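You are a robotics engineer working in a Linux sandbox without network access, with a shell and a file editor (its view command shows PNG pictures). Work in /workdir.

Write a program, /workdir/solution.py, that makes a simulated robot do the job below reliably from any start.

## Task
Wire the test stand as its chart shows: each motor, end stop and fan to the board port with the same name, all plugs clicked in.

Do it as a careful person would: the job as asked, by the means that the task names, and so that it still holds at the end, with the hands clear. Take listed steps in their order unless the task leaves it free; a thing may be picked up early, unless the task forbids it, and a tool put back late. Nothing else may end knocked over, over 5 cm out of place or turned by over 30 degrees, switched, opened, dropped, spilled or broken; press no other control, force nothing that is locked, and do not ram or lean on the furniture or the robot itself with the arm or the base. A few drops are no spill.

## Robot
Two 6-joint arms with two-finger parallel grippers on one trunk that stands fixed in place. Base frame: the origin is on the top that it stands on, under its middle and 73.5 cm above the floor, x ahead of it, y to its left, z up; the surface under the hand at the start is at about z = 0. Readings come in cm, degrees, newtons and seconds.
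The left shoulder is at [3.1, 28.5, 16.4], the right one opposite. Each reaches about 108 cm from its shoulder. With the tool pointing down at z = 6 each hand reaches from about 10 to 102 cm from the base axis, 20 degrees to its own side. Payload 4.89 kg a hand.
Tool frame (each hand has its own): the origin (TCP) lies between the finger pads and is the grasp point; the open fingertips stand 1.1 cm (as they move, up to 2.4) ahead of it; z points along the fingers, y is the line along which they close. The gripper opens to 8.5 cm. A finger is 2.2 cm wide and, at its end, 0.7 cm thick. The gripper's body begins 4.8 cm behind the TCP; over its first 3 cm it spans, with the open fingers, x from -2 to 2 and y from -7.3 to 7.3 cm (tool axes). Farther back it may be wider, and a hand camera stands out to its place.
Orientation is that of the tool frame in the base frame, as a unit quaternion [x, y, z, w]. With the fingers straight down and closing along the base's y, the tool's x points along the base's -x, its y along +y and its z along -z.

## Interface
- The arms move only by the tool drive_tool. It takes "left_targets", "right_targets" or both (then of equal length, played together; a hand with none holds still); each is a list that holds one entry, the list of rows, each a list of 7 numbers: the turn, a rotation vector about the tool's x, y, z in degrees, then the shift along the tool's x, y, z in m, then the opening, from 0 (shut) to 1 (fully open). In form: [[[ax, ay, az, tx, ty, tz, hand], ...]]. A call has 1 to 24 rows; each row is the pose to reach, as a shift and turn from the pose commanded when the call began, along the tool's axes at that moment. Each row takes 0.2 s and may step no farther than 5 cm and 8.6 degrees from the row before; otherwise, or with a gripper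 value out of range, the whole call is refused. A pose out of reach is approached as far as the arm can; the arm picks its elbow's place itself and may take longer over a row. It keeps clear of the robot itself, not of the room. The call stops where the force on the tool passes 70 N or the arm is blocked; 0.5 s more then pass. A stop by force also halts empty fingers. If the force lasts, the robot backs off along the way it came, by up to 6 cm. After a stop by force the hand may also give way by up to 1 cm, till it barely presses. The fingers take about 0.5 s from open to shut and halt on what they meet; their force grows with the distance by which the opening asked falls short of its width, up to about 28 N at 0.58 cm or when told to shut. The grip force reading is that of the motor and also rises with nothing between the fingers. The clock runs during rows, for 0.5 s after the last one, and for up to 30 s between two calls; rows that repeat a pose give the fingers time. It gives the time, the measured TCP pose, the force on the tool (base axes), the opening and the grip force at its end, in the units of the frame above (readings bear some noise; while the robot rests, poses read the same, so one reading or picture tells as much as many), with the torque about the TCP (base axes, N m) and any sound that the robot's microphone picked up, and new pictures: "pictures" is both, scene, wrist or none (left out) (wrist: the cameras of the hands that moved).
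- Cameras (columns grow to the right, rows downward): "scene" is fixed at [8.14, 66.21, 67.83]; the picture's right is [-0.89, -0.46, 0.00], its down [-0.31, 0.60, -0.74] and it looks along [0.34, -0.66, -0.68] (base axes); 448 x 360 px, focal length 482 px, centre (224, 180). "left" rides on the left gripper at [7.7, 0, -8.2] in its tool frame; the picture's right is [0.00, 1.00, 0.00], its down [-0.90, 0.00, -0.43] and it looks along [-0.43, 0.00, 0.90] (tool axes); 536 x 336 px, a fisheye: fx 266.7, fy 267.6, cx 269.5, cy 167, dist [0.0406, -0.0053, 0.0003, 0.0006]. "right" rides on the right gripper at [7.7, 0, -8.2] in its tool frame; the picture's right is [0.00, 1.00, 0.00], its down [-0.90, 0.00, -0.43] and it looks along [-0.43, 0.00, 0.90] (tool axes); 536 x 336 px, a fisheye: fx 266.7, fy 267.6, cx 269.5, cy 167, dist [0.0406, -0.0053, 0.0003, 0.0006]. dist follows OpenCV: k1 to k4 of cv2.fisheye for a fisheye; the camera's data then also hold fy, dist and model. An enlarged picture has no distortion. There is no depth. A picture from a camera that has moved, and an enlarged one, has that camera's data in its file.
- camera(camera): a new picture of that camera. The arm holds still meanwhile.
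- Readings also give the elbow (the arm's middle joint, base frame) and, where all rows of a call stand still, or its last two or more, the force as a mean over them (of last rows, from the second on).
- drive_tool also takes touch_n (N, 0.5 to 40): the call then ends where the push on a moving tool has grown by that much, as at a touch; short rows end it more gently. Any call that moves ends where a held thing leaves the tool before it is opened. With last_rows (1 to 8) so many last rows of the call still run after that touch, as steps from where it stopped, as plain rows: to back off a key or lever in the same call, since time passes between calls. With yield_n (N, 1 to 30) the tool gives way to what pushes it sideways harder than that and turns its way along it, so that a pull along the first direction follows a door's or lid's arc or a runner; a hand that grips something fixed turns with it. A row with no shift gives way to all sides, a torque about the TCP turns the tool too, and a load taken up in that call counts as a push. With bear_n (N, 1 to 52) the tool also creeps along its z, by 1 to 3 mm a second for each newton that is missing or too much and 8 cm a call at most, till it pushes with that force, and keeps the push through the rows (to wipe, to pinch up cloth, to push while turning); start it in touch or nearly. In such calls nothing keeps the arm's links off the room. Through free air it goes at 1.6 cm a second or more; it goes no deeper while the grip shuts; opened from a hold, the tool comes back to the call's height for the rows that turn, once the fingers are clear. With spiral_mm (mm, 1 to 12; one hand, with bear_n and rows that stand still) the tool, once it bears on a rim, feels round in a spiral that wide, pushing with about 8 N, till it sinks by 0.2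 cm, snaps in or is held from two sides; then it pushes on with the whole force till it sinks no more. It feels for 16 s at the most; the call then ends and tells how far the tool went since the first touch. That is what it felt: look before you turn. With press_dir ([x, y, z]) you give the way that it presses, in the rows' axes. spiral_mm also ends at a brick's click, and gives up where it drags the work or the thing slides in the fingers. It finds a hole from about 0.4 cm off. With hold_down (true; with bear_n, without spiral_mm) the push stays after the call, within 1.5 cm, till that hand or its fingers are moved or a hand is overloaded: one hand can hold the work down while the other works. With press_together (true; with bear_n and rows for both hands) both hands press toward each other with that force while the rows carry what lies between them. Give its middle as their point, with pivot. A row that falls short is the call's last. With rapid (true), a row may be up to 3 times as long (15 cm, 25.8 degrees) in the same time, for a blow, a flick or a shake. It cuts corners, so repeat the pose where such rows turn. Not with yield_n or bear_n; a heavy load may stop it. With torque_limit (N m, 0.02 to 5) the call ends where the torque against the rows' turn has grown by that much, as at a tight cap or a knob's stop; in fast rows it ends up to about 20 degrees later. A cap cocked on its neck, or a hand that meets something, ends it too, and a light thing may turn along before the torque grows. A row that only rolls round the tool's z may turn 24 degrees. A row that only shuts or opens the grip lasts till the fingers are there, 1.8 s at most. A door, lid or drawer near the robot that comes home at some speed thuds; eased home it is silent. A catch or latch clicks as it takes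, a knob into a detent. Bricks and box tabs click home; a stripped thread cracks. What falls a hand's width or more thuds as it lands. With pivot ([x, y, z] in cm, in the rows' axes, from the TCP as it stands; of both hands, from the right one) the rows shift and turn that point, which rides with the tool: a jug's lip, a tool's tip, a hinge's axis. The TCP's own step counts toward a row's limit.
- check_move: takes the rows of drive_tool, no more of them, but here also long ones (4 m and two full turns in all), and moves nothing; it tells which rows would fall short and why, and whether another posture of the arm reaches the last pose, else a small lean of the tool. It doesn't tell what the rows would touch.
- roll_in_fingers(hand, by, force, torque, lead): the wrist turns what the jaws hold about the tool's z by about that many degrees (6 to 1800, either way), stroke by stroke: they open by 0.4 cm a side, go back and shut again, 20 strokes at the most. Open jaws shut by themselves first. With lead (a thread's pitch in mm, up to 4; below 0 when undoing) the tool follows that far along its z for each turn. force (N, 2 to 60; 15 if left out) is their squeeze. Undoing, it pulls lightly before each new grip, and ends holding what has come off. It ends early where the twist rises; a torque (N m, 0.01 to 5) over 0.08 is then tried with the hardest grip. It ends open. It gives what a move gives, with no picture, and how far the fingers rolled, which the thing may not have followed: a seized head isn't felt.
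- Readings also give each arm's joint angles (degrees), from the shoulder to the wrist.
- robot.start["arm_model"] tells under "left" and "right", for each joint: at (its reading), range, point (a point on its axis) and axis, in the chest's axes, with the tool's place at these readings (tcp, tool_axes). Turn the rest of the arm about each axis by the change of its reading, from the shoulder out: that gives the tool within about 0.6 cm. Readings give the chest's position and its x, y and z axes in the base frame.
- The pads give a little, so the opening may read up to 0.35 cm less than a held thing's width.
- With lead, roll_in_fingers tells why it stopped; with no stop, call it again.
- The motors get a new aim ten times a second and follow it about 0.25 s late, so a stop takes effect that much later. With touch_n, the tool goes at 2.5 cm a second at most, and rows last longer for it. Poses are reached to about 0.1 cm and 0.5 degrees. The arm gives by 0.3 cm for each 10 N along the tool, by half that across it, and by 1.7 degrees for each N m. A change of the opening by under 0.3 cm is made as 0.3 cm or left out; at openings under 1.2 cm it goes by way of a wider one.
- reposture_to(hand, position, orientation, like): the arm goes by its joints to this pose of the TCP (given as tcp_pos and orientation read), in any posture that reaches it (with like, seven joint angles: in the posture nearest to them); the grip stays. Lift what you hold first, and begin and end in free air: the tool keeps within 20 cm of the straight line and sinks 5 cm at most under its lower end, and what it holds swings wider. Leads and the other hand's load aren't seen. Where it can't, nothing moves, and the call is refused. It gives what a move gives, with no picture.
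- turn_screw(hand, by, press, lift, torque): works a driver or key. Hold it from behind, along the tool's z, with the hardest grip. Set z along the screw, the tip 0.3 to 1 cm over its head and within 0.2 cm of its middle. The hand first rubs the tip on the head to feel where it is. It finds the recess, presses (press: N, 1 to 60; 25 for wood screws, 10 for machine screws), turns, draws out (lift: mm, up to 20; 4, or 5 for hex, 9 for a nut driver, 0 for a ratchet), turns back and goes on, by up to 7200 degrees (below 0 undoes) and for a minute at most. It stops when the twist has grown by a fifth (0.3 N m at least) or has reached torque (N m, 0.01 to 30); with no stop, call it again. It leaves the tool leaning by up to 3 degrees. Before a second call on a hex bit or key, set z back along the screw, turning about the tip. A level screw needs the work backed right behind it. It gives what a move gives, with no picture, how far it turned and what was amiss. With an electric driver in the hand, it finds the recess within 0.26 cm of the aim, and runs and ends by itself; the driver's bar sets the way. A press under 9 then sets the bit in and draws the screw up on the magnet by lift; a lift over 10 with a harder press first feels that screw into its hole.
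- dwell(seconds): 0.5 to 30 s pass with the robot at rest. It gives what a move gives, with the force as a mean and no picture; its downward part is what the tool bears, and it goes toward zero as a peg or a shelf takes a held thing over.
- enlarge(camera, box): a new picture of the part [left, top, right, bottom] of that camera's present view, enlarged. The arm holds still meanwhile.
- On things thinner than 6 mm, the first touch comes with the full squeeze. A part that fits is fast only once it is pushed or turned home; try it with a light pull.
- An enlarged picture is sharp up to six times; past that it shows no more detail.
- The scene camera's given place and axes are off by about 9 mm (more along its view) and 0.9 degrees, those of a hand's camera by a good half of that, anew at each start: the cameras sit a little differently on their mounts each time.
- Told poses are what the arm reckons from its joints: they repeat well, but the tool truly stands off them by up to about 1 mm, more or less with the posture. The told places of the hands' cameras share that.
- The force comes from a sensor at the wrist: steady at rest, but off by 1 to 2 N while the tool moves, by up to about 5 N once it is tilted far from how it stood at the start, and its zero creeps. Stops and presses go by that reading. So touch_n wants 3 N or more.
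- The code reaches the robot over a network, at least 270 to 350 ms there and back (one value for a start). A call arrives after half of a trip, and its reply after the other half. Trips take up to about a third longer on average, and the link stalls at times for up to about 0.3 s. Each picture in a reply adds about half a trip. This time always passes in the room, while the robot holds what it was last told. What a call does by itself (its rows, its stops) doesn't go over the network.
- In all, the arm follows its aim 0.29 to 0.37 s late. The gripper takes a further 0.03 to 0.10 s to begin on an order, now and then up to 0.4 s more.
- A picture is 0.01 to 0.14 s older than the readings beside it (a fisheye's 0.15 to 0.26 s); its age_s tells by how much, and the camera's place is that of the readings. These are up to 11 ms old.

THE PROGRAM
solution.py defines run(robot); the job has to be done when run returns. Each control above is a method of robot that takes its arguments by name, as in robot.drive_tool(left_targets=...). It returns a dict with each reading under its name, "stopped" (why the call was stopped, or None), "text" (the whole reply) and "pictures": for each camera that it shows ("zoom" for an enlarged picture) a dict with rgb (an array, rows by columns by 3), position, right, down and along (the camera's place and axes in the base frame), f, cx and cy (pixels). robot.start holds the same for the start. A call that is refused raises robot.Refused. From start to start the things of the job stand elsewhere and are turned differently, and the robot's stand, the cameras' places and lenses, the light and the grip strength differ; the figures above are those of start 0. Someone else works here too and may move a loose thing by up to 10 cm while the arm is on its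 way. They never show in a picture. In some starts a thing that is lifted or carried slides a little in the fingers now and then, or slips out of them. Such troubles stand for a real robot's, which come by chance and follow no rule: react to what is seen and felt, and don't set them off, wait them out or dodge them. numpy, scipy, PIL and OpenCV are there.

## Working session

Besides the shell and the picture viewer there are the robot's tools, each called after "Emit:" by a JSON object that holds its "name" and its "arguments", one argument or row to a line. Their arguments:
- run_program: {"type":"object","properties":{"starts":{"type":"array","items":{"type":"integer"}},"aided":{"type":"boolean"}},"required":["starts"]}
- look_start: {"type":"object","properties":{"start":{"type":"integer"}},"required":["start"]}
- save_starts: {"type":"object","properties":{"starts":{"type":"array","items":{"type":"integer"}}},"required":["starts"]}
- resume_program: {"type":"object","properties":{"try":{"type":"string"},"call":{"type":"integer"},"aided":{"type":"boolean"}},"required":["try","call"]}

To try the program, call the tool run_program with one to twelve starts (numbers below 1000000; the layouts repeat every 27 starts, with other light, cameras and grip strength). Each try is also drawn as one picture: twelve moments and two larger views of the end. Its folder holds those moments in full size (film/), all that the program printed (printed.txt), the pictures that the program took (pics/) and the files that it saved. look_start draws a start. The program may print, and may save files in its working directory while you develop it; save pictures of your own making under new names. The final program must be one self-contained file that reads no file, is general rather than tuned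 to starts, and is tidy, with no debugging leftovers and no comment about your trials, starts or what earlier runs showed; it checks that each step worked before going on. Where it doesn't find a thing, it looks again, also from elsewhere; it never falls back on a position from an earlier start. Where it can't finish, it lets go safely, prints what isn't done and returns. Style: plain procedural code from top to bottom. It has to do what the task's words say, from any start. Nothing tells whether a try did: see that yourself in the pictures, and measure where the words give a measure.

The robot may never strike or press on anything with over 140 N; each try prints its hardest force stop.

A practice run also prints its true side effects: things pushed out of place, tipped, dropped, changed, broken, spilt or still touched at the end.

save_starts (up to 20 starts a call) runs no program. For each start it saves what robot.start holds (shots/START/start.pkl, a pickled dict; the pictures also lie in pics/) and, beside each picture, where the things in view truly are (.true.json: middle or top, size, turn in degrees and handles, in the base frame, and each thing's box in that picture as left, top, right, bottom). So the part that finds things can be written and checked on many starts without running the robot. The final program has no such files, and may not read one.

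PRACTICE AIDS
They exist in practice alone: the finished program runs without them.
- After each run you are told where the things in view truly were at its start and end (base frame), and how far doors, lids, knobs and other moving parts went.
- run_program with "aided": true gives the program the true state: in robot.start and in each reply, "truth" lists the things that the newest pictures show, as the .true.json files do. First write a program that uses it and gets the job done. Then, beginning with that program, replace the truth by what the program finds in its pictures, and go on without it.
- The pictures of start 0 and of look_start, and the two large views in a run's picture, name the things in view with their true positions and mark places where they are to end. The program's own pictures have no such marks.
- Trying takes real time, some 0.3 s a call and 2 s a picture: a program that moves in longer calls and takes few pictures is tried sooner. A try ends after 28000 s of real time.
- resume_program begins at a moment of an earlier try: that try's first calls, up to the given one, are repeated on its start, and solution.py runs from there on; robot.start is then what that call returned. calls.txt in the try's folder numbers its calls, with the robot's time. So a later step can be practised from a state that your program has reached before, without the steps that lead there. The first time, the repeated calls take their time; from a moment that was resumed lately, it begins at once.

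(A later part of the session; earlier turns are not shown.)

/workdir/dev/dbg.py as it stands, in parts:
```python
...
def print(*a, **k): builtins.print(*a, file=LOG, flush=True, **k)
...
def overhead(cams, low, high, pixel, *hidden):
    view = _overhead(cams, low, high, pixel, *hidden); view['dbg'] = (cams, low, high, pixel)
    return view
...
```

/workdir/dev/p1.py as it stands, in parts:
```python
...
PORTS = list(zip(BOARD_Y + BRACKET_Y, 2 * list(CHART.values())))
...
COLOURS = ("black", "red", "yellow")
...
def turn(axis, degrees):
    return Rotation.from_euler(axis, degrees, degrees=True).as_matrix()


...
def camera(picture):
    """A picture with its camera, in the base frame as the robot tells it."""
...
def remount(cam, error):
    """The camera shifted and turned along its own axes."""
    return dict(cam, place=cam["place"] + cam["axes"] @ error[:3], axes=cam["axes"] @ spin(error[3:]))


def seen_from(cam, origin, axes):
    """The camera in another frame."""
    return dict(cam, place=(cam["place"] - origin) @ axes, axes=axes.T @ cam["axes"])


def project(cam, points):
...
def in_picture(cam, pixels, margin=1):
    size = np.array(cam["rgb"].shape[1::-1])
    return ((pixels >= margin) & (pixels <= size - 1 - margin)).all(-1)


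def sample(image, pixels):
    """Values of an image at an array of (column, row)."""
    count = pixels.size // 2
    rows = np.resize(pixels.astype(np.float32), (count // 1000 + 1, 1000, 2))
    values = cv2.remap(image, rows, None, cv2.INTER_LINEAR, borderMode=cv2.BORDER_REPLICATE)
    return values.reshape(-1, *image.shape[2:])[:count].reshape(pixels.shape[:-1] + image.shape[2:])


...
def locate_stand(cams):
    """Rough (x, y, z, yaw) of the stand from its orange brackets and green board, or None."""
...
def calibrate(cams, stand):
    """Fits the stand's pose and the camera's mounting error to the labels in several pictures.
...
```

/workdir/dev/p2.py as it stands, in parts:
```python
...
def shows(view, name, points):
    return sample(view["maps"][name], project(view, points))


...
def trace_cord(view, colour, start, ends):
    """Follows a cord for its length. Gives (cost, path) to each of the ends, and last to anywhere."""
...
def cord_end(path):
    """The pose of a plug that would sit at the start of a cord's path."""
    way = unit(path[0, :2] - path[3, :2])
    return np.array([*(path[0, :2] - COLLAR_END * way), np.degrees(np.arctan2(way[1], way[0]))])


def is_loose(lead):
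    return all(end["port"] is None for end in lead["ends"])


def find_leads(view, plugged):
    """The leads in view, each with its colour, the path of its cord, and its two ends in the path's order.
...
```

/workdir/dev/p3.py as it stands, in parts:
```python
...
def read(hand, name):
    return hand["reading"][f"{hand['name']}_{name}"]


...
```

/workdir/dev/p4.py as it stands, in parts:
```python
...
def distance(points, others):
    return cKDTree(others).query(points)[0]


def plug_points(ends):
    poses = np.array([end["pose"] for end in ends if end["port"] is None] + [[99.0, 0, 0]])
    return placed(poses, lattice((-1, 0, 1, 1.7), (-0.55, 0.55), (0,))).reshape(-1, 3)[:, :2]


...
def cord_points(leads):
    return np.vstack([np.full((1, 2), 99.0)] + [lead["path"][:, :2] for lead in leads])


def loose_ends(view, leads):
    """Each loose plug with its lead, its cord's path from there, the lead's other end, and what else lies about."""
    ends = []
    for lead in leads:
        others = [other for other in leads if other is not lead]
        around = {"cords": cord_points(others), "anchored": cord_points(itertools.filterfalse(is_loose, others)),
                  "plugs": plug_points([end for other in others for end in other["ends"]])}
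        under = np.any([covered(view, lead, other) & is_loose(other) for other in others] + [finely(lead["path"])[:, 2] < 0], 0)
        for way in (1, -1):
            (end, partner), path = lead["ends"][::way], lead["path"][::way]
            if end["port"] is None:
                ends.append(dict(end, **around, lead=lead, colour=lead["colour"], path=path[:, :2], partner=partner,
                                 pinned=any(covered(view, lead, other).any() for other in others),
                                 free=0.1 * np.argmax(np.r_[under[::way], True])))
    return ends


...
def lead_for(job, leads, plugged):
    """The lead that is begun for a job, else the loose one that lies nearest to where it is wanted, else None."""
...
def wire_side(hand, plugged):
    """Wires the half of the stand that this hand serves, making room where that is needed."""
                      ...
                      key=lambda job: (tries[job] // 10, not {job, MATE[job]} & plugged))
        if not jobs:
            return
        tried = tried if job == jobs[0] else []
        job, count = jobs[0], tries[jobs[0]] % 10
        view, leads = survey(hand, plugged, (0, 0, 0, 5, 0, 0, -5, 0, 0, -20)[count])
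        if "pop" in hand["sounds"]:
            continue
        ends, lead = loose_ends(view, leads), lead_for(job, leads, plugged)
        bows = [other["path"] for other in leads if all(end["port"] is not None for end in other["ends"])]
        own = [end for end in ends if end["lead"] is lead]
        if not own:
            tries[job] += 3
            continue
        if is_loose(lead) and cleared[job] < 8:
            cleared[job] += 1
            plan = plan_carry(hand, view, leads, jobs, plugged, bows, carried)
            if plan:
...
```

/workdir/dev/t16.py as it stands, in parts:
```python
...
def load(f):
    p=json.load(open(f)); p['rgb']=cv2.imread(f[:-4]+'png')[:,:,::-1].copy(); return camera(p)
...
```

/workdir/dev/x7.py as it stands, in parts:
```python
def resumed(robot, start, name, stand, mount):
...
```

View /workdir/v/a.png

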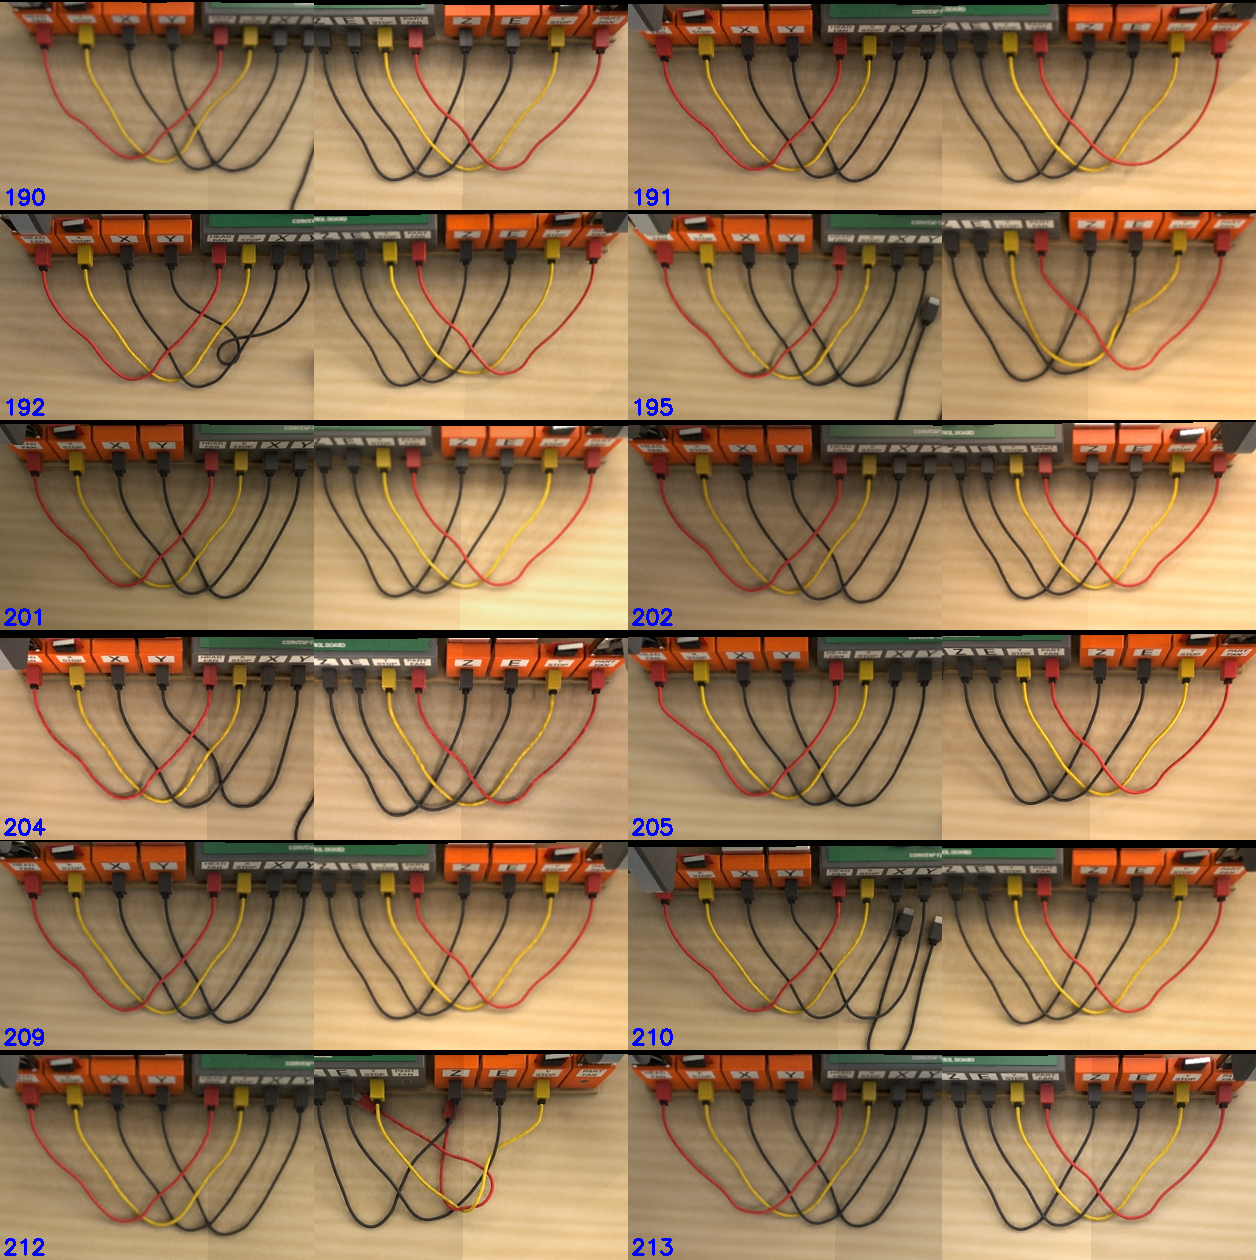

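```bash
cd /workdir; cat dev/build.sh; echo ----; cat dev/t42.py; echo ----; cat dev/x7.py; echo ----; cat dev/res.sh; echo ----; cat dev/dbg.py; ls shots; sed -n 640,692p runs/039_start212/calls.txt | tr '\n' ';'
```

```text
#!/bin/bash
cd /workdir/dev
if [ "$1" = final ]; then cat p1.py p2.py p2b.py p3.py p4.py > ../solution.py; else cat p1.py p2.py p2b.py p3.py p4.py dbg.py $1 > ../solution.py; fi
python3 -m py_compile ../solution.py && wc -l ../solution.py
----
import glob,json,sys
exec(''.join(open(f'/workdir/dev/{p}.py').read() for p in 'p1 p2 p2b p3 p4'.split()))
np.set_printoptions(suppress=True,precision=3,linewidth=200)
def cam(d,n): 
    f=glob.glob(f'/workdir/runs/{d}/pics/{n:03d}_*.png')[0]
    return camera(dict(json.load(open(f[:-3]+'json')),rgb=cv2.imread(f)[:,:,::-1].copy()))
for d,left in (('035_start174',None),('035_start182',(392,394,396,399,401))):
    st=locate_stand([cam(d,7),cam(d,9)]); r=calibrate([cam(d,n) for n in (12,14,17,19,22)],st); print(d,st,r[0].round(3).tolist(),np.r_[r[1][:3],np.degrees(r[1][3:])].round(3).tolist(),r[2])
    if left: r=calibrate([cam(d,n) for n in left],r[0]); print(d,r[0].round(3).tolist(),np.r_[r[1][:3],np.degrees(r[1][3:])].round(3).tolist(),r[2])
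----

def resumed(robot, start, name, stand, mount):
    st = pickle.load(open(f'/workdir/shots/{start}/start.pkl', 'rb'))
    class R: pass
    fake = R(); fake.start = st
    hand = new_hand(fake, name)
    robot.start['arm_model'] = st['arm_model']
    hand.update(robot=robot, reading=robot.start, mount=np.r_[mount[:3], np.radians(mount[3:])], measured=True)
    set_frame(hand, np.array(stand))
    return hand

def run(robot):
    try:
        hand = resumed(robot, 174, 'right', [43.44, 7.838, 0.035, -0.138], [-0.446, -0.221, 0.824, 0.221, 0.844, 0.854]); hand['opening'] = 0
        place, axes = tool_pose(hand)
        grip = ([-NOSE_END - STAND_OFF, 16.4, PORT_Z] - place) @ axes * [1, 0, 1], LEAN
        grip, mouth = line_up(hand, 'black', grip, 16.4)
        before = holding(grip, mouth + [-NOSE_END - 0.3, 0, 0])
        move(hand, before, pace=0.5, touch_n=4); trim(hand, *before)
        print('part way', push_on(hand, grip, 32, 0.45, 0.45))
        let_go(hand)
        for d in (0, 0.15, 0.5, -0.25, 0.7):
            print('offset', d); press_home(hand, 16.4 + d)
        print(lost_plugs(hand, {16.4, 21.2, 1.6}))
    except Exception: print(traceback.format_exc())
----
#!/bin/bash
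# res.sh RUNDIR hand half plugged nsurveys [extra python line]
cd /workdir/dev
python3 - "$@" <<'P'
import sys,re
d,name,half,plugged,n=sys.argv[1:6]; extra=sys.argv[6] if len(sys.argv)>6 else ''
cal=[l for l in open(f'/workdir/runs/{d}/log.txt') if l.startswith('calibrate') and float(l.split()[-1])>0.8][0 if name=='right' else 1]
v=[[float(x) for x in g.split()] for g in re.findall(r'\[([^\]]*)\]',cal)]
src=open('x5.py').read().split('def run')[0]
src+=f'''
class Done(Exception): pass
_survey2 = survey
N = [0]
def survey(*a):
    r = _survey2(*a); N[0] += 1
    if N[0] >= {n}: raise Done
    return r
def run(robot):
    try:
        hand = resumed(robot, {d.split('start')[1]}, '{name}', {v[1]}, {v[2]+v[3]}); hand['half'] = {half}
        plugged = set({plugged})
        {extra}
        wire_side(hand, plugged); print('finished', sorted(plugged))
    except Done: pass
    except Exception: print(traceback.format_exc())
'''
open('x6.py','w').write(src)
P
./build.sh x6.py
----


# ================= DEBUG
import pickle, time, traceback
np.set_printoptions(suppress=True, precision=2, linewidth=200)
COUNT = [0]
LOG = open('log.txt', 'w')
import builtins
def print(*a, **k): builtins.print(*a, file=LOG, flush=True, **k)
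def keep(cam, name, **more):
    COUNT[0] += 1
    pickle.dump(dict(more, cam=cam), open(f'{COUNT[0]:03d}_{name}.pkl', 'wb'))
    cv2.imwrite(f'{COUNT[0]:03d}_{name}.jpg', cam['rgb'][:, :, ::-1])
def picture_of(cams, view):
    im = np.zeros(view['ground'].shape, np.uint8)
    for cam in cams[::-1]:
        px = project(cam, view['ground']); m = in_picture(cam, px)
        im[m] = sample(cam['rgb'], px)[m]
    return im[:, :, ::-1].copy()
def draw_plug(im, view, p, c=(0, 255, 0)):
    cv2.polylines(im, [project(view, placed(p, np.array([[-1, -.7, .6], [1, -.7, .6], [1.9, 0, .3], [1, .7, .6], [-1, .7, .6]]))[0]).round().astype(np.int32)], True, c)
_overhead = overhead
def overhead(cams, low, high, pixel, *hidden):
    view = _overhead(cams, low, high, pixel, *hidden); view['dbg'] = (cams, low, high, pixel)
    return view
LAST = {}
def I(v): return str(np.round(v).astype(int)).replace('[ ', '[').replace('  ', ' ').replace('  ', ' ')
def px(p): return tuple(project(LAST['view'], np.array([*p[:2], 0.2])).round().astype(int).tolist())
def redraw(): cv2.imwrite(LAST['name'], LAST['im'])
_survey = survey
def survey(hand, plugged, *a, **k):
    view, leads = _survey(hand, plugged, *a, **k)
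    COUNT[0] += 1
    im = picture_of(view['dbg'][0], view)
    for l in leads:
        for p in project(view, l['path'])[::2]: cv2.circle(im, tuple(p.round().astype(int)), 1, (255, 255, 0), -1)
        for e in l['ends']:
            if e['port'] is None: draw_plug(im, view, e['pose'], (0, 255, 0) if e['seen'] else (255, 0, 255))
    LAST.update(view=view, im=im, name=f'{COUNT[0]:03d}_survey.jpg'); redraw()
    pickle.dump({'args': view['dbg'], 'plugged': set(plugged), 'origin': hand['origin'], 'axes': hand['axes'], 'name': hand['name']}, open(f'{COUNT[0]:03d}_survey.pkl', 'wb'))
    print(f'#{COUNT[0]} t={hand["reading"]["clock"]:.0f}', ' | '.join(f"{l['colour'][0]} " + ' '.join(I(e['pose']) + '?' * (not e['seen']) if e['port'] is None else str(e['port']) for e in l['ends']) for l in leads if l['path'][:, 1].mean() * hand['half'] > -6 and any(e['port'] is None for e in l['ends'])))
    return view, leads
_look_closely = look_closely
def look_closely(hand, colour, *pose):
    r = _look_closely(hand, colour, *pose)
    if r is not None:
        COUNT[0] += 1
        im = picture_of(r[0]['dbg'][0], r[0]); [draw_plug(im, r[0], p) for p in r[1:]]
        cv2.imwrite(f'{COUNT[0]:03d}_close.jpg', im)
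        pickle.dump({'args': r[0]['dbg'], 'colour': colour, 'pose': pose}, open(f'{COUNT[0]:03d}_close.pkl', 'wb'))
    else: print('   gone')
    return r
_calibrate = calibrate
def calibrate(cams, stand):
    r = _calibrate(cams, stand); print('calibrate', stand, r[0], r[1][:3], np.degrees(r[1][3:]), round(r[2], 2)); return r
_move = move
PUSH = []
def move(hand, *a, **k):
    r = _move(hand, *a, **k)
    if not r: print('   stop:', str(hand['reading']['stopped'])[:90], tool_pose(hand)[0], force(hand), read(hand, 'gripper_width'))
    if not r and not hand['reading']['stopped']: print('   why', hand['reading']['text'].split('\n')[0][:140].replace('[', '(').replace(']', ')'))
    if hand['reading'].get('heard') and not PUSH: print('   heard', hand['reading']['heard'])
    if PUSH: PUSH.append(f"{nose_depth(hand, PUSH[0]):.2f}:{-force(hand)[0]:.0f}" + ('!' + hand['reading']['heard'] if hand['reading'].get('heard') else ''))
    return r
_push_on = push_on
def push_on(hand, grip, *a):
    PUSH.append(grip); r = _push_on(hand, grip, *a); print('   push', r, *PUSH[1:], force(hand)); PUSH.clear(); return r
_pinch = pinch
def pinch(hand, *a):
    w = _pinch(hand, *a); print('   pinch', w, f'z{tool_pose(hand)[0][2]:.2f}'); return w
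_fit_held = fit_held
def fit_held(cam, colour, centre):
    r = _fit_held(cam, colour, centre)
    keep(cam, 'hand', colour=colour, centre=centre, fit=r)
    print(f'   held {COUNT[0]}', ','.join(f'{v:.2f}' for v in r[0][:3] - centre), f'p{r[0][3]:.0f} q{r[1]:.2f}'); return r
_fit_port = fit_port
def fit_port(cam, colour, port):
    r = _fit_port(cam, colour, port); print('   port', ','.join(f'{v:.2f}' for v in r[0][1:] - [port, 3]), f'q{r[1]:.2f}'); return r
_press_home = press_home
def press_home(hand, port):
    r = _press_home(hand, port); print('   PRESS', port, r); return r
_plug_afresh = plug_afresh
def plug_afresh(hand, view, colour, port, route):
    print('  AFRESH', colour, port, I(np.array(route[1:3]).ravel())); r = _plug_afresh(hand, view, colour, port, route); print('   afresh', r); return r
_first_in_reach = first_in_reach
def first_in_reach(hand, x, y, routes):
    r = _first_in_reach(hand, x, y, routes)
    if len(routes[0]) > 3 and len(r) < 3: print('   NOHANG')
    if r is routes[-1]: print('   LASTROUTE')
    return r
_roll_over = roll_over
def roll_over(hand, grip, pose):
    r = _roll_over(hand, grip, pose); print('   ROLL', r); return r
_plug_in = plug_in
def plug_in(hand, view, end, port, route, *a):
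    pts = [px(end['pose'])] + [px(p) for p in route] + [px((-2, port))]
    cv2.polylines(LAST['im'], [np.array(pts)], False, (255, 255, 255), 1); redraw()
    if len(route) > 3: print('  PEEL', I(np.array(route[1])), I(np.array(route[2])))
    print('  PLUG', end['colour'], I(end['pose']), port); r = _plug_in(hand, view, end, port, route, *a)
    if not r: print('   FAILED')
    return r
_drag = drag
def drag(hand, plan, *a):
    start, end = plan['poses']
    cv2.arrowedLine(LAST['im'], px(start[0]), px(end[0]), (255, 0, 0), 2, tipLength=0.1); redraw()
    print('  DRAG', I([*start[0][:2], wrap(heading(start[1]) + 180)]), I([*end[0][:2], wrap(heading(end[1]) + 180)])); r = _drag(hand, plan, *a)
    if not r: print('   FAILED')
    return r
_carry = carry
def carry(hand, plan):
    k = np.linalg.norm(plan['poses'] - plan['goal'], axis=1).argmin()
    cv2.polylines(LAST['im'], [np.array([px(p) for p in plan['points'][k]])], False, (255, 0, 0), 2)
    cv2.arrowedLine(LAST['im'], px(plan['poses'][0]), px(plan['goal']), (255, 0, 0), 1, tipLength=0.1); redraw()
    print('  CARRY', plan['lead']['colour'][0], I(plan['poses'][0]), I(plan['goal'])); r = _carry(hand, plan)
    if not r: print('   FAILED')
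    return r
_plan_drag = plan_drag
def plan_drag(hand, view, end, *a):
    r = _plan_drag(hand, view, end, *a); print('   plan', end['colour'][0], I(end['pose']), None if r is None else f"c{r['cost']:.0f}k{r['k']}"); return r
_next_plug = next_plug
def next_plug(hand, ends, job, *a):
    r = _next_plug(hand, ends, job, *a); print('   job', job, f"{r[2]:.1f}:{I(r[0]['pose'])}>{r[1]}"); return r
_run = run
def run(robot):
    try: _run(robot)
    except Exception: print(traceback.format_exc()); raise
0
1
10
11
12
13
14
15
16
17
174
18
182
19
2
20
21
22
23
24
25
26
29
3
4
5
50
6
7
8
9
640 1196.7 s drive_tool;641 1198.0 s drive_tool;642 1199.7 s drive_tool;643 1200.9 s drive_tool;644 1202.2 s drive_tool;645 1203.5 s drive_tool;646 1204.8 s drive_tool;647 1206.2 s drive_tool;648 1207.5 s drive_tool;649 1208.8 s drive_tool;650 1210.9 s drive_tool;651 1213.0 s drive_tool;652 1214.4 s drive_tool;653 1217.2 s drive_tool;654 1217.6 s enlarge;655 1218.1 s enlarge;656 1221.0 s check_move;657 1221.3 s check_move;658 1223.2 s drive_tool;659 1223.5 s enlarge;660 1227.3 s drive_tool;661 1228.6 s drive_tool;662 1231.1 s drive_tool;663 1232.4 s drive_tool;664 1238.8 s drive_tool;665 1240.1 s drive_tool;666 1241.3 s drive_tool;667 1242.7 s drive_tool;668 1243.0 s enlarge;669 1245.2 s drive_tool;670 1246.4 s drive_tool;671 1247.7 s drive_tool;672 1249.0 s drive_tool;673 1250.3 s drive_tool;674 1251.6 s drive_tool;675 1252.9 s drive_tool;676 1254.2 s drive_tool;677 1255.5 s drive_tool;678 1256.8 s drive_tool;679 1258.1 s drive_tool;680 1259.4 s drive_tool;681 1261.2 s drive_tool;682 1263.3 s drive_tool;683 1265.4 s drive_tool;684 1266.7 s drive_tool;685 1269.6 s drive_tool;686 1269.9 s enlarge;687 1270.4 s enlarge;688 1274.6 s drive_tool;689 1274.9 s enlarge;690 1275.4 s enlarge;691 1280.0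 s drive_tool;692 1280.3 s enlarge;
```

```bash
cd /workdir; python - <<'EOF'
p='dev/p2.py'; s=open(p).read()
print(s[-900:])
EOF
grep -n "def cord_points\|def distance\|def plug_points\|def lead_for\|def wire_side" dev/p*.py
```

```text
         if cost < 30 and {i, j} <= free:
                free -= {i, j}
                path = traces[i][j][1] if traces[i][j][0] < 40 else bow(ends[i]["port"])
                leads.append({"colour": colour, "path": path, "ends": (ends[i], ends[j])})
        for i in sorted(free, key=lambda i: (ends[i]["port"] is None, traces[i][-1][0])):
            cost, path = traces[i][-1]
            shared = [(cKDTree(lead["path"]).query(path)[0] < 0.5).mean() for lead in leads if lead["colour"] == colour]
            if ends[i]["port"] is None and (cost > 35 or sum(shared) > 0.5 or abs(path[:, 1].mean()) > 38):
                continue
            leads.append({"colour": colour, "path": path, "ends": (ends[i], {"port": None, "pose": cord_end(path[::-1]), "seen": False})})
    return [lead for lead in leads if not is_loose(lead) or (shows(view, lead["colour"], lead["path"]) > 0.2).mean() > 0.35]

dev/p4.py:252:def distance(points, others):
dev/p4.py:256:def plug_points(ends):
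dev/p4.py:275:def cord_points(leads):
dev/p4.py:545:def lead_for(job, leads, plugged):
dev/p4.py:645:def wire_side(hand, plugged):
dev/p4_015.py:145:def plug_points(ends, xs=(-1, 0, 1, 1.7), ys=(-0.55, 0.55)):
dev/p4_017.py:223:def distance(points, others):
dev/p4_017.py:227:def plug_points(ends):
dev/p4_017.py:246:def cord_points(leads):
dev/p4_017.py:373:def lead_for(job, leads, plugged):
dev/p4_017.py:449:def wire_side(hand, plugged):
dev/p4_020.py:227:def distance(points, others):
dev/p4_020.py:231:def plug_points(ends):
dev/p4_020.py:250:def cord_points(leads):
dev/p4_020.py:516:def lead_for(job, leads, plugged):
dev/p4_020.py:592:def wire_side(hand, plugged):
dev/p4_021.py:227:def distance(points, others):
dev/p4_021.py:231:def plug_points(ends):
dev/p4_021.py:250:def cord_points(leads):
dev/p4_021.py:512:def lead_for(job, leads, plugged):
dev/p4_021.py:596:def wire_side(hand, plugged):
dev/p4_023.py:227:def distance(points, others):
dev/p4_023.py:231:def plug_points(ends):
dev/p4_023.py:250:def cord_points(leads):
dev/p4_023.py:517:def lead_for(job, leads, plugged):
dev/p4_023.py:601:def wire_side(hand, plugged):
dev/p4_032.py:237:def distance(points, others):
dev/p4_032.py:241:def plug_points(ends):
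dev/p4_032.py:260:def cord_points(leads):
dev/p4_032.py:530:def lead_for(job, leads, plugged):
dev/p4_032.py:623:def wire_side(hand, plugged):
dev/p4_033.py:250:def distance(points, others):
dev/p4_033.py:254:def plug_points(ends):
dev/p4_033.py:273:def cord_points(leads):
dev/p4_033.py:543:def lead_for(job, leads, plugged):
dev/p4_033.py:643:def wire_side(hand, plugged):
```

Emit:
{"name": "save_starts", "arguments": {
  "starts": [212]
}}

```text
shots/212: start.pkl, pics/000_scene.true.json, pics/000_right.true.json, pics/000_left.true.json
```

```bash
cd /workdir; for p in p1 p2 p2b p3 p4; do cp dev/$p.py dev/${p}_039.py; done
python - <<'EOF'
p='dev/p4.py'; s=open(p).read()
old='''def loose_ends(view, leads):'''
new='''def hidden_lead(view, colour, leads):
    """A loose lead of which only the cord shows, in a list; the list is empty if there is none."""
    spots = view["ground"][::3, ::3].reshape(-1, 3)[:, :2]
    known = [lead for lead in leads if lead["colour"] == colour]
    spots = spots[(view["maps"][colour][::3, ::3].ravel() > 0.4) & (spots[:, 0] < -1) & (abs(spots[:, 1]) < 38)
                  & (distance(spots, np.vstack([cord_points(known), plug_points([end for lead in known for end in lead["ends"]])])) > 1.3)]
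    outward = np.array([spot - spots[near].mean(0) for spot, near in zip(spots, cKDTree(spots).query_ball_point(spots, 2.5))]).reshape(-1, 2)
    best = 30, []
    for _ in range(min(len(spots), 12)):
        tip = np.linalg.norm(outward, axis=1).argmax()
        cost, path = trace_cord(view, colour, np.array([*spots[tip], np.arctan2(*outward[tip, ::-1])]), [])[-1]
        fresh = (shows(view, colour, path) > 0.2) & (distance(path[:, :2], cord_points(known)) > 0.5)
        doubled = len(cKDTree(path).query_pairs(0.4)) > 12
        if cost < best[0] and fresh.mean() > 0.5 and not doubled:
            ends = tuple({"port": None, "pose": cord_end(path[::way]), "seen": False} for way in (1, -1))
            best = cost, [{"colour": colour, "path": path, "ends": ends}]
        outward[np.linalg.norm(spots - spots[tip], axis=1) < 2] = 0
    return best[1]


def loose_ends(view, leads):'''
assert s.count(old)==1; s=s.replace(old,new)
old='''        ends, lead = loose_ends(view, leads), lead_for(job, leads, plugged)
'''
new='''        if lead_for(job, leads, plugged) is None:
            leads += hidden_lead(view, dict(PORTS)[job], leads)
        ends, lead = loose_ends(view, leads), lead_for(job, leads, plugged)
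'''
assert s.count(old)==1; s=s.replace(old,new)
open(p,'w').write(s)
EOF
cat > dev/t43.py <<'EOF'
import glob,json,sys,time,pickle
exec(''.join(open(f'/workdir/dev/{p}.py').read() for p in 'p1 p2 p2b p3 p4'.split()))
np.set_printoptions(suppress=True,precision=3,linewidth=200)
d='039_start212'
def cam(n): 
    f=glob.glob(f'/workdir/runs/{d}/pics/{n:03d}_*.png')[0]
    return camera(dict(json.load(open(f[:-3]+'json')),rgb=cv2.imread(f)[:,:,::-1].copy()))
st=locate_stand([cam(7),cam(9)]); r=calibrate([cam(n) for n in (12,14,17,19,22)],st); print(r[0].round(3).tolist(),np.r_[r[1][:3],np.degrees(r[1][3:])].round(3).tolist(),r[2])
r=calibrate([cam(n) for n in (389,391,393,395,397)],r[0]); print(r[0].round(3).tolist(),np.r_[r[1][:3],np.degrees(r[1][3:])].round(3).tolist(),r[2])
stand,mount,_=r
ims=[]
for n,plugged,drop in ((743,[-1.6,-4.8,-8,-16.4,-21.2,-25.8],None),(746,[-1.6,-4.8,-8,-16.4,-21.2,-25.8],None),(710,[-1.6,-4.8,-8,-16.4,-25.8],None),(675,[-1.6,-8,-16.4,-25.8],'black'),(400,[],'yellow'),(400,[],'black')):
    plugged=set(plugged)|{y for y,_ in PORTS if y>0}
    cams=[seen_from(remount(cam(k),mount),stand[:3],turn('z',stand[3])) for k in (n,n+1)]
    y0=cams[0]['place'][1]
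    def body(ground):
        x,y=np.moveaxis(stand[:2]+ground[...,:2]@turn('z',stand[3])[:2,:2].T,-1,0); return (x < 16.5) & (abs(y) > 31) | (x < 7) & (abs(y) < 9)
    view=overhead(cams,(-42,y0-38),(2,y0+38),0.08,body)
    leads=[l for l in find_leads(view,plugged) if not (l['colour']==drop and is_loose(l))]
    im=np.zeros(view['ground'].shape,np.uint8)
    for c in cams[::-1]:
        px=project(c,view['ground']); m=in_picture(c,px); im[m]=sample(c['rgb'],px)[m]
    im=im[:,:,::-1].copy()
    for colour in COLOURS:
        t=time.time(); h=hidden_lead(view,colour,leads); print(n,colour,[[e['pose'].round(1) for e in l['ends']] for l in h],round(time.time()-t,1))
        for l in h:
            for p in project(view,l['path']): cv2.circle(im,tuple(p.round().astype(int)),2,(0,255,0),-1)
    for l in leads:
        for p in project(view,l['path'])[::2]: cv2.circle(im,tuple(p.round().astype(int)),1,(255,255,0),-1)
    ims.append(cv2.resize(im[::-1,::-1],None,fx=0.66,fy=0.66,interpolation=cv2.INTER_AREA))
h=min(i.shape[0] for i in ims); w=min(i.shape[1] for i in ims); ims=[i[:h,:w] for i in ims]
cv2.imwrite('/workdir/v/a.png',np.vstack([np.hstack(ims[k:k+2]) for k in range(0,len(ims),2)]))
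EOF
python dev/t43.py
```

```text
[43.403, -11.984, 0.053, -0.121] [-0.19, 0.402, 0.792, -0.311, 0.001, -0.138] 0.9444444444444444
[43.338, -11.935, 0.009, -0.029] [-0.093, -0.145, 0.184, 0.12, -1.294, -0.048] 0.9720670391061452
743 black [] 1.2
743 red [[array([-0.1, 12.3, -7.1]), array([-12.6,  37.7,  89.5])]] 1.2
743 yellow [] 0.0
746 black [[array([ -14.3,   14.8, -143.3]), array([-9.5, 47.3, 88.7])]] 1.2
746 red [[array([  0.2,  12.2, -13.3]), array([-13.4,  38.4,  90. ])]] 1.2
746 yellow [[array([  -6.2,    9.5, -174. ]), array([-13.2,  25.4,  89.4])]] 1.3
710 black [] 1.2
710 red [[array([-0. , 12.6, -1.3]), array([-12.6,  37.7,  88.7])]] 1.2
710 yellow [[array([-10.9,  13.6, -21. ]), array([-8.7, 43.9, 90. ])]] 1.2
675 black [[array([ -6.6, -32. , -21.6]), array([-12.4, -27.2,  -0.2])]] 1.3
675 red [[array([-0. , 12.6, -1.3]), array([-12.8,  37.8,  91.7])]] 1.4
675 yellow [[array([ -13.1,   18.7, -127.5]), array([-8.7, 51.9, 90.5])]] 1.3
400 black [] 1.2
400 red [[array([-12.4,  22.3, -88.7]), array([-12.4,  57. ,  88. ])]] 1.2
400 yellow [[array([-11.1, -19.1,  -0.6]), array([-19.3, -22.1, -22.3])]] 1.2
400 black [[array([ -7.1, -25.8,  19.5]), array([-12. , -30.8,   4.8])]] 1.2
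400 red [[array([-12.4,  22.3, -88.7]), array([-12.4,  57. ,  88. ])]] 1.2
400 yellow [] 0.0
```

View /workdir/v/a.png

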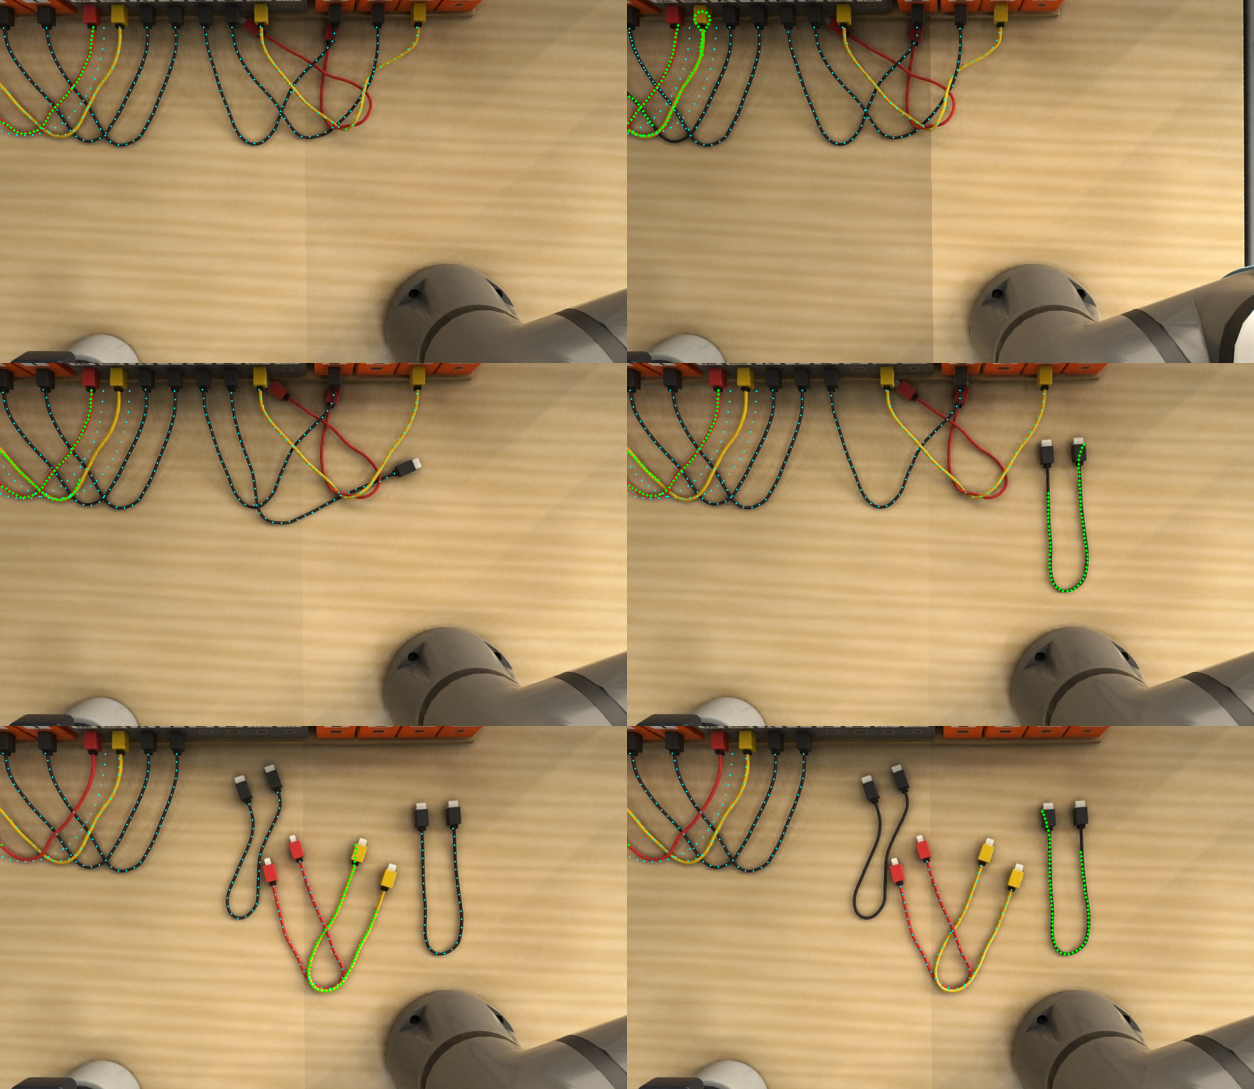

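```bash
cd /workdir; python - <<'EOF'
p='dev/p4.py'; s=open(p).read()
a=s.index('def hidden_lead'); b=s.index('def loose_ends')
new='''def hidden_lead(view, colour, leads, half):
    """A loose lead on one half of the top of which only the cord shows, in a list that is empty if there is none."""
    known = [lead for lead in leads if lead["colour"] == colour]
    cords, plugs = cord_points(known), plug_points([end for lead in known for end in lead["ends"]])
    spots = view["ground"][::3, ::3, :2][view["maps"][colour][::3, ::3] > 0.4]
    spots = spots[(spots[:, 0] < -2.5) & (abs(spots[:, 1] * half - 17) < 21) & (distance(spots, np.vstack([cords, plugs])) > 1.3)]
    outward = spots - np.reshape([spots[near].mean(0) for near in cKDTree(spots).query_ball_point(spots, 2.5)], (-1, 2))
    least, found = 30, []
    for _ in range(min(len(spots), 12)):
        tip = np.linalg.norm(outward, axis=1).argmax()
        cost, path = trace_cord(view, colour, np.array([*spots[tip], np.arctan2(*outward[tip, ::-1])]), [])[-1]
        fresh = (shows(view, colour, path) > 0.2) & (distance(path[:, :2], cords) > 0.5)
        doubled = len(cKDTree(path).query_pairs(0.4)) > 12
        if cost < least and fresh.mean() > 0.5 and not doubled and (abs(path[:, 1] * half - 17) < 23).all():
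            ends = tuple({"port": None, "pose": cord_end(path[::way]), "seen": False} for way in (1, -1))
            least, found = cost, [{"colour": colour, "path": path, "ends": ends}]
        outward[np.linalg.norm(spots - spots[tip], axis=1) < 2] = 0
    return found


'''
s=s[:a]+new+s[b:]
s=s.replace('hidden_lead(view, dict(PORTS)[job], leads)','hidden_lead(view, dict(PORTS)[job], leads, hand["half"])')
open(p,'w').write(s)
EOF
sed -i 's/hidden_lead(view,colour,leads)/hidden_lead(view,colour,leads,-1)/' dev/t43.py; python dev/t43.py
```

```text
[43.403, -11.984, 0.053, -0.121] [-0.19, 0.402, 0.792, -0.311, 0.001, -0.138] 0.9444444444444444
[43.338, -11.935, 0.009, -0.029] [-0.093, -0.145, 0.184, 0.12, -1.294, -0.048] 0.9720670391061452
743 black [] 0.0
743 red [[array([ -4.2, -16.2, -15.9]), array([-0.8, -5.4, 59.1])]] 1.1
743 yellow [] 0.0
746 black [] 0.0
746 red [[array([ -3.9, -16.1, -15.3]), array([-1.1, -5. , 66.7])]] 1.1
746 yellow [] 0.0
710 black [] 0.1
710 red [[array([ -1.9, -10.2,  57.7]), array([ -2.2, -16.2,  -8.3])]] 1.1
710 yellow [] 0.0
675 black [[array([ -6.6, -32. , -21.6]), array([-12.4, -27.2,  -0.2])]] 1.1
675 red [[array([ -3.9, -16.3, -17.2]), array([-0.8, -8.9, 56.5])]] 1.1
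675 yellow [] 0.0
400 black [] 1.1
400 red [] 0.0
400 yellow [[array([-11.1, -19.1,  -0.6]), array([-19.3, -22.1, -22.3])]] 1.1
400 black [[array([ -7.1, -25.8,  19.5]), array([-12. , -30.8,   4.8])]] 1.1
400 red [] 0.0
400 yellow [] 0.0
```

View /workdir/v/a.png

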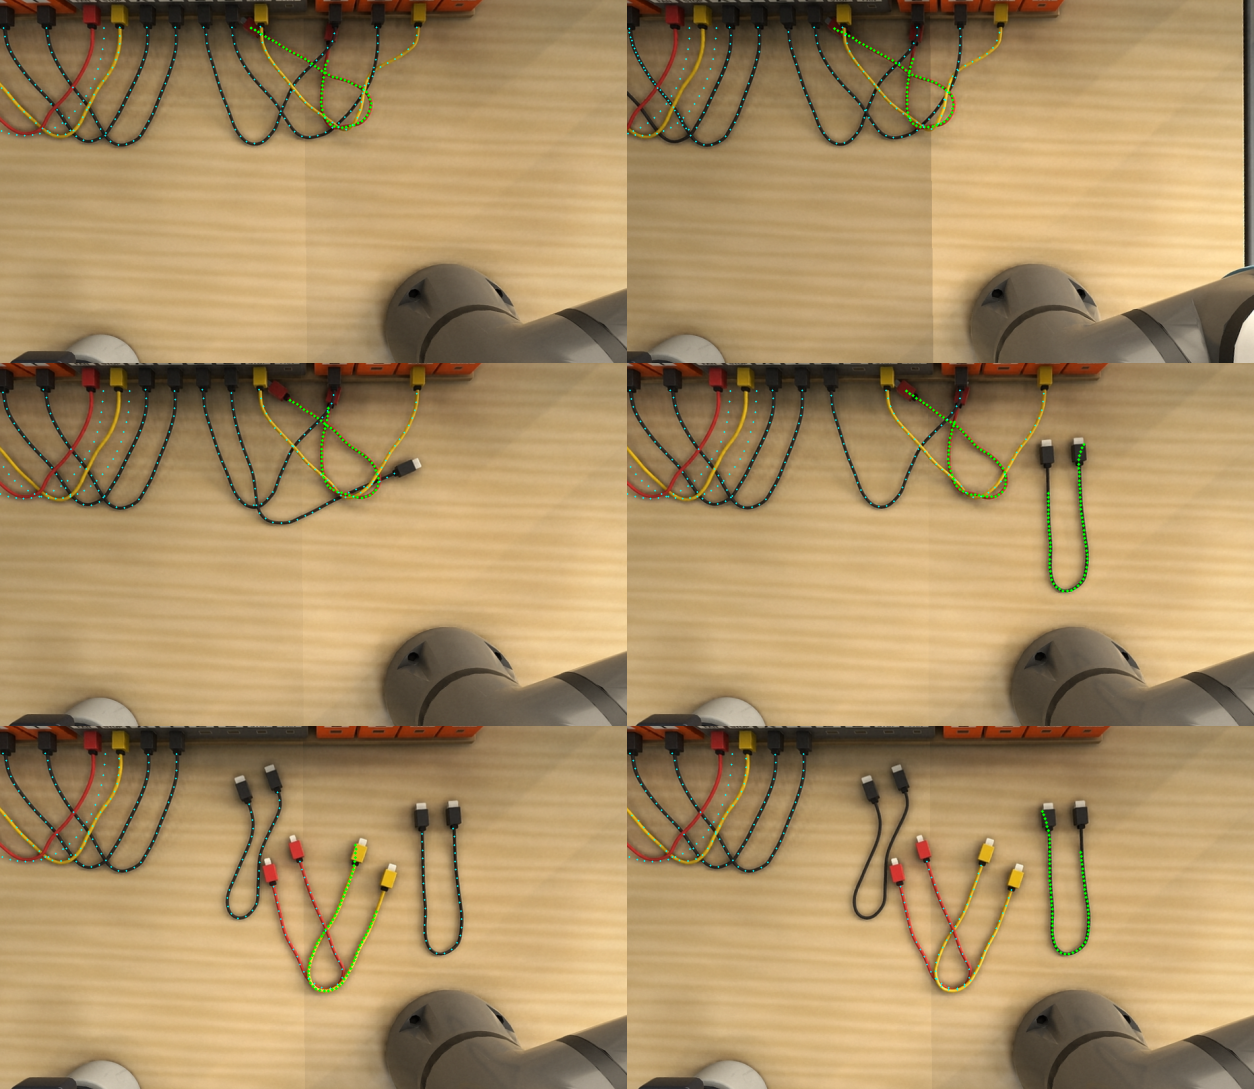

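```bash
cd /workdir
python - <<'EOF'
src=open('dev/x7.py').read().split('def run')[0]
src+='''
class Done(Exception): pass
_survey2 = survey
N = [0]
def survey(*a):
    r = _survey2(*a); N[0] += 1
    if N[0] >= 18: raise Done
    return r
def run(robot):
    try:
        hand = resumed(robot, 212, 'left', [43.338, -11.935, 0.009, -0.029], [-0.093, -0.145, 0.184, 0.12, -1.294, -0.048]); hand['half'] = -1
        plugged = {y for y, _ in PORTS} - {-11.2, -30.4}
        wire_side(hand, plugged); print('finished', sorted(plugged)); survey(hand, plugged, 0)
    except Done: pass
    except Exception: print(traceback.format_exc())
'''
open('dev/x8.py','w').write(src)
EOF
dev/build.sh x8.py; cat dev/surv.py
```

```text
1622 ../solution.py
import sys,glob,cv2,numpy as np
# surv.py RUNDIR '[ids]' [RUNDIR ids ...]
a=sys.argv[1:]; cols=4; sc=0.55; fs=[]
for d,idx in zip(a[::2],a[1::2]):
    idx=eval(idx); g=sorted(glob.glob(f'/workdir/runs/{d}/*_survey.jpg'))
    fs+=g[idx] if isinstance(idx,slice) else [f for f in g if int(f.split('/')[-1][:3]) in idx]
ims=[]
for f in fs:
    i=cv2.imread(f)[30:,150:-150]
    g=np.percentile(i[100:400],70); i=(255*((i/g*0.62).clip(0,1))).astype(np.uint8)
    i=cv2.resize(i,None,fx=sc,fy=sc,interpolation=cv2.INTER_AREA); cv2.putText(i,f.split('/')[-2].split('start')[1]+':'+f.split('/')[-1][:3],(3,14),0,0.5,(255,0,0),2); ims.append(i)
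H=min(i.shape[0] for i in ims);W=min(i.shape[1] for i in ims);ims=[i[:H,:W] for i in ims]
while len(ims)%cols: ims.append(ims[0]*0)
cv2.imwrite('/workdir/v/a.png',np.vstack([np.hstack(ims[k:k+cols]) for k in range(0,len(ims),cols)]))
```

Emit:
{"name": "resume_program", "arguments": {
  "try": "039_start212",
  "call": 687
}}

```text
start 212: the program ran to its end; ended at 1949 s after 359 calls; force stops 0; side effects: none; picture: runs/041_start212/film.png
truly, at the start (base frame, cm): red fan lead middle [25.1, -0.6, 0.2]; red lead plug middle [34.7, 0.7, 0.6], turned -94.0 degrees; red lead plug middle [34.4, -3.1, 0.6], turned -94.0 degrees; yellow end stop lead middle [19.9, -29.3, 0.4]; yellow lead plug middle [30.1, -31.2, 0.6], turned -109.0 degrees; yellow lead plug middle [27.0, -34.7, 0.6], turned -109.0 degrees; black motor lead middle [21.2, -8.6, 0.2]; black lead plug middle [30.6, -6.8, 0.6], turned -91.0 degrees; black lead plug middle [30.6, -10.6, 0.6], turned -91.0 degrees; black motor lead middle [29.6, 21.6, 0.2]; black lead plug middle [39.1, 20.1, 0.6], turned -111.0 degrees; black lead plug middle [37.7, 16.5, 0.6], turned -111.0 degrees; black motor lead middle [29.2, -18.5, 0.2]; black lead plug middle [37.6, -17.5, 0.6], turned -71.0 degrees; black lead plug middle [38.8, -21.0, 0.6], turned -71.0 degrees; black motor lead middle [24.9, -41.1, 0.2]
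truly, at the end (base frame, cm): red fan lead middle [34.6, 8.7, 1.7]; red lead plug middle [42.6, 18.4, 3.0], turned -90.0 degrees; red lead plug middle [42.6, -0.8, 3.0], turned -90.0 degrees; yellow end stop lead middle [34.5, -27.8, 1.8]; yellow lead plug middle [42.6, -20.1, 3.0], turned -86.0 degrees; yellow lead plug middle [42.6, -37.7, 3.0], turned -94.0 degrees; black motor lead middle [33.9, -3.0, 1.5]; black lead plug middle [42.6, 4.4, 3.0], turned -89.0 degrees; black lead plug middle [42.6, -10.4, 3.0], turned -91.0 degrees; black motor lead middle [34.1, 0.9, 1.6]; black lead plug middle [42.6, 9.2, 3.0], turned -90.0 degrees; black lead plug middle [42.6, -7.1, 3.0], turned -91.0 degrees; black motor lead middle [34.3, -20.0, 1.4]; black lead plug middle [42.6, -13.7, 3.0], turned -87.0 degrees; black lead plug middle [42.6, -28.4, 3.0], turned -91.0 degrees; black motor lead middle [34.1, -25.1, 1.6]
```

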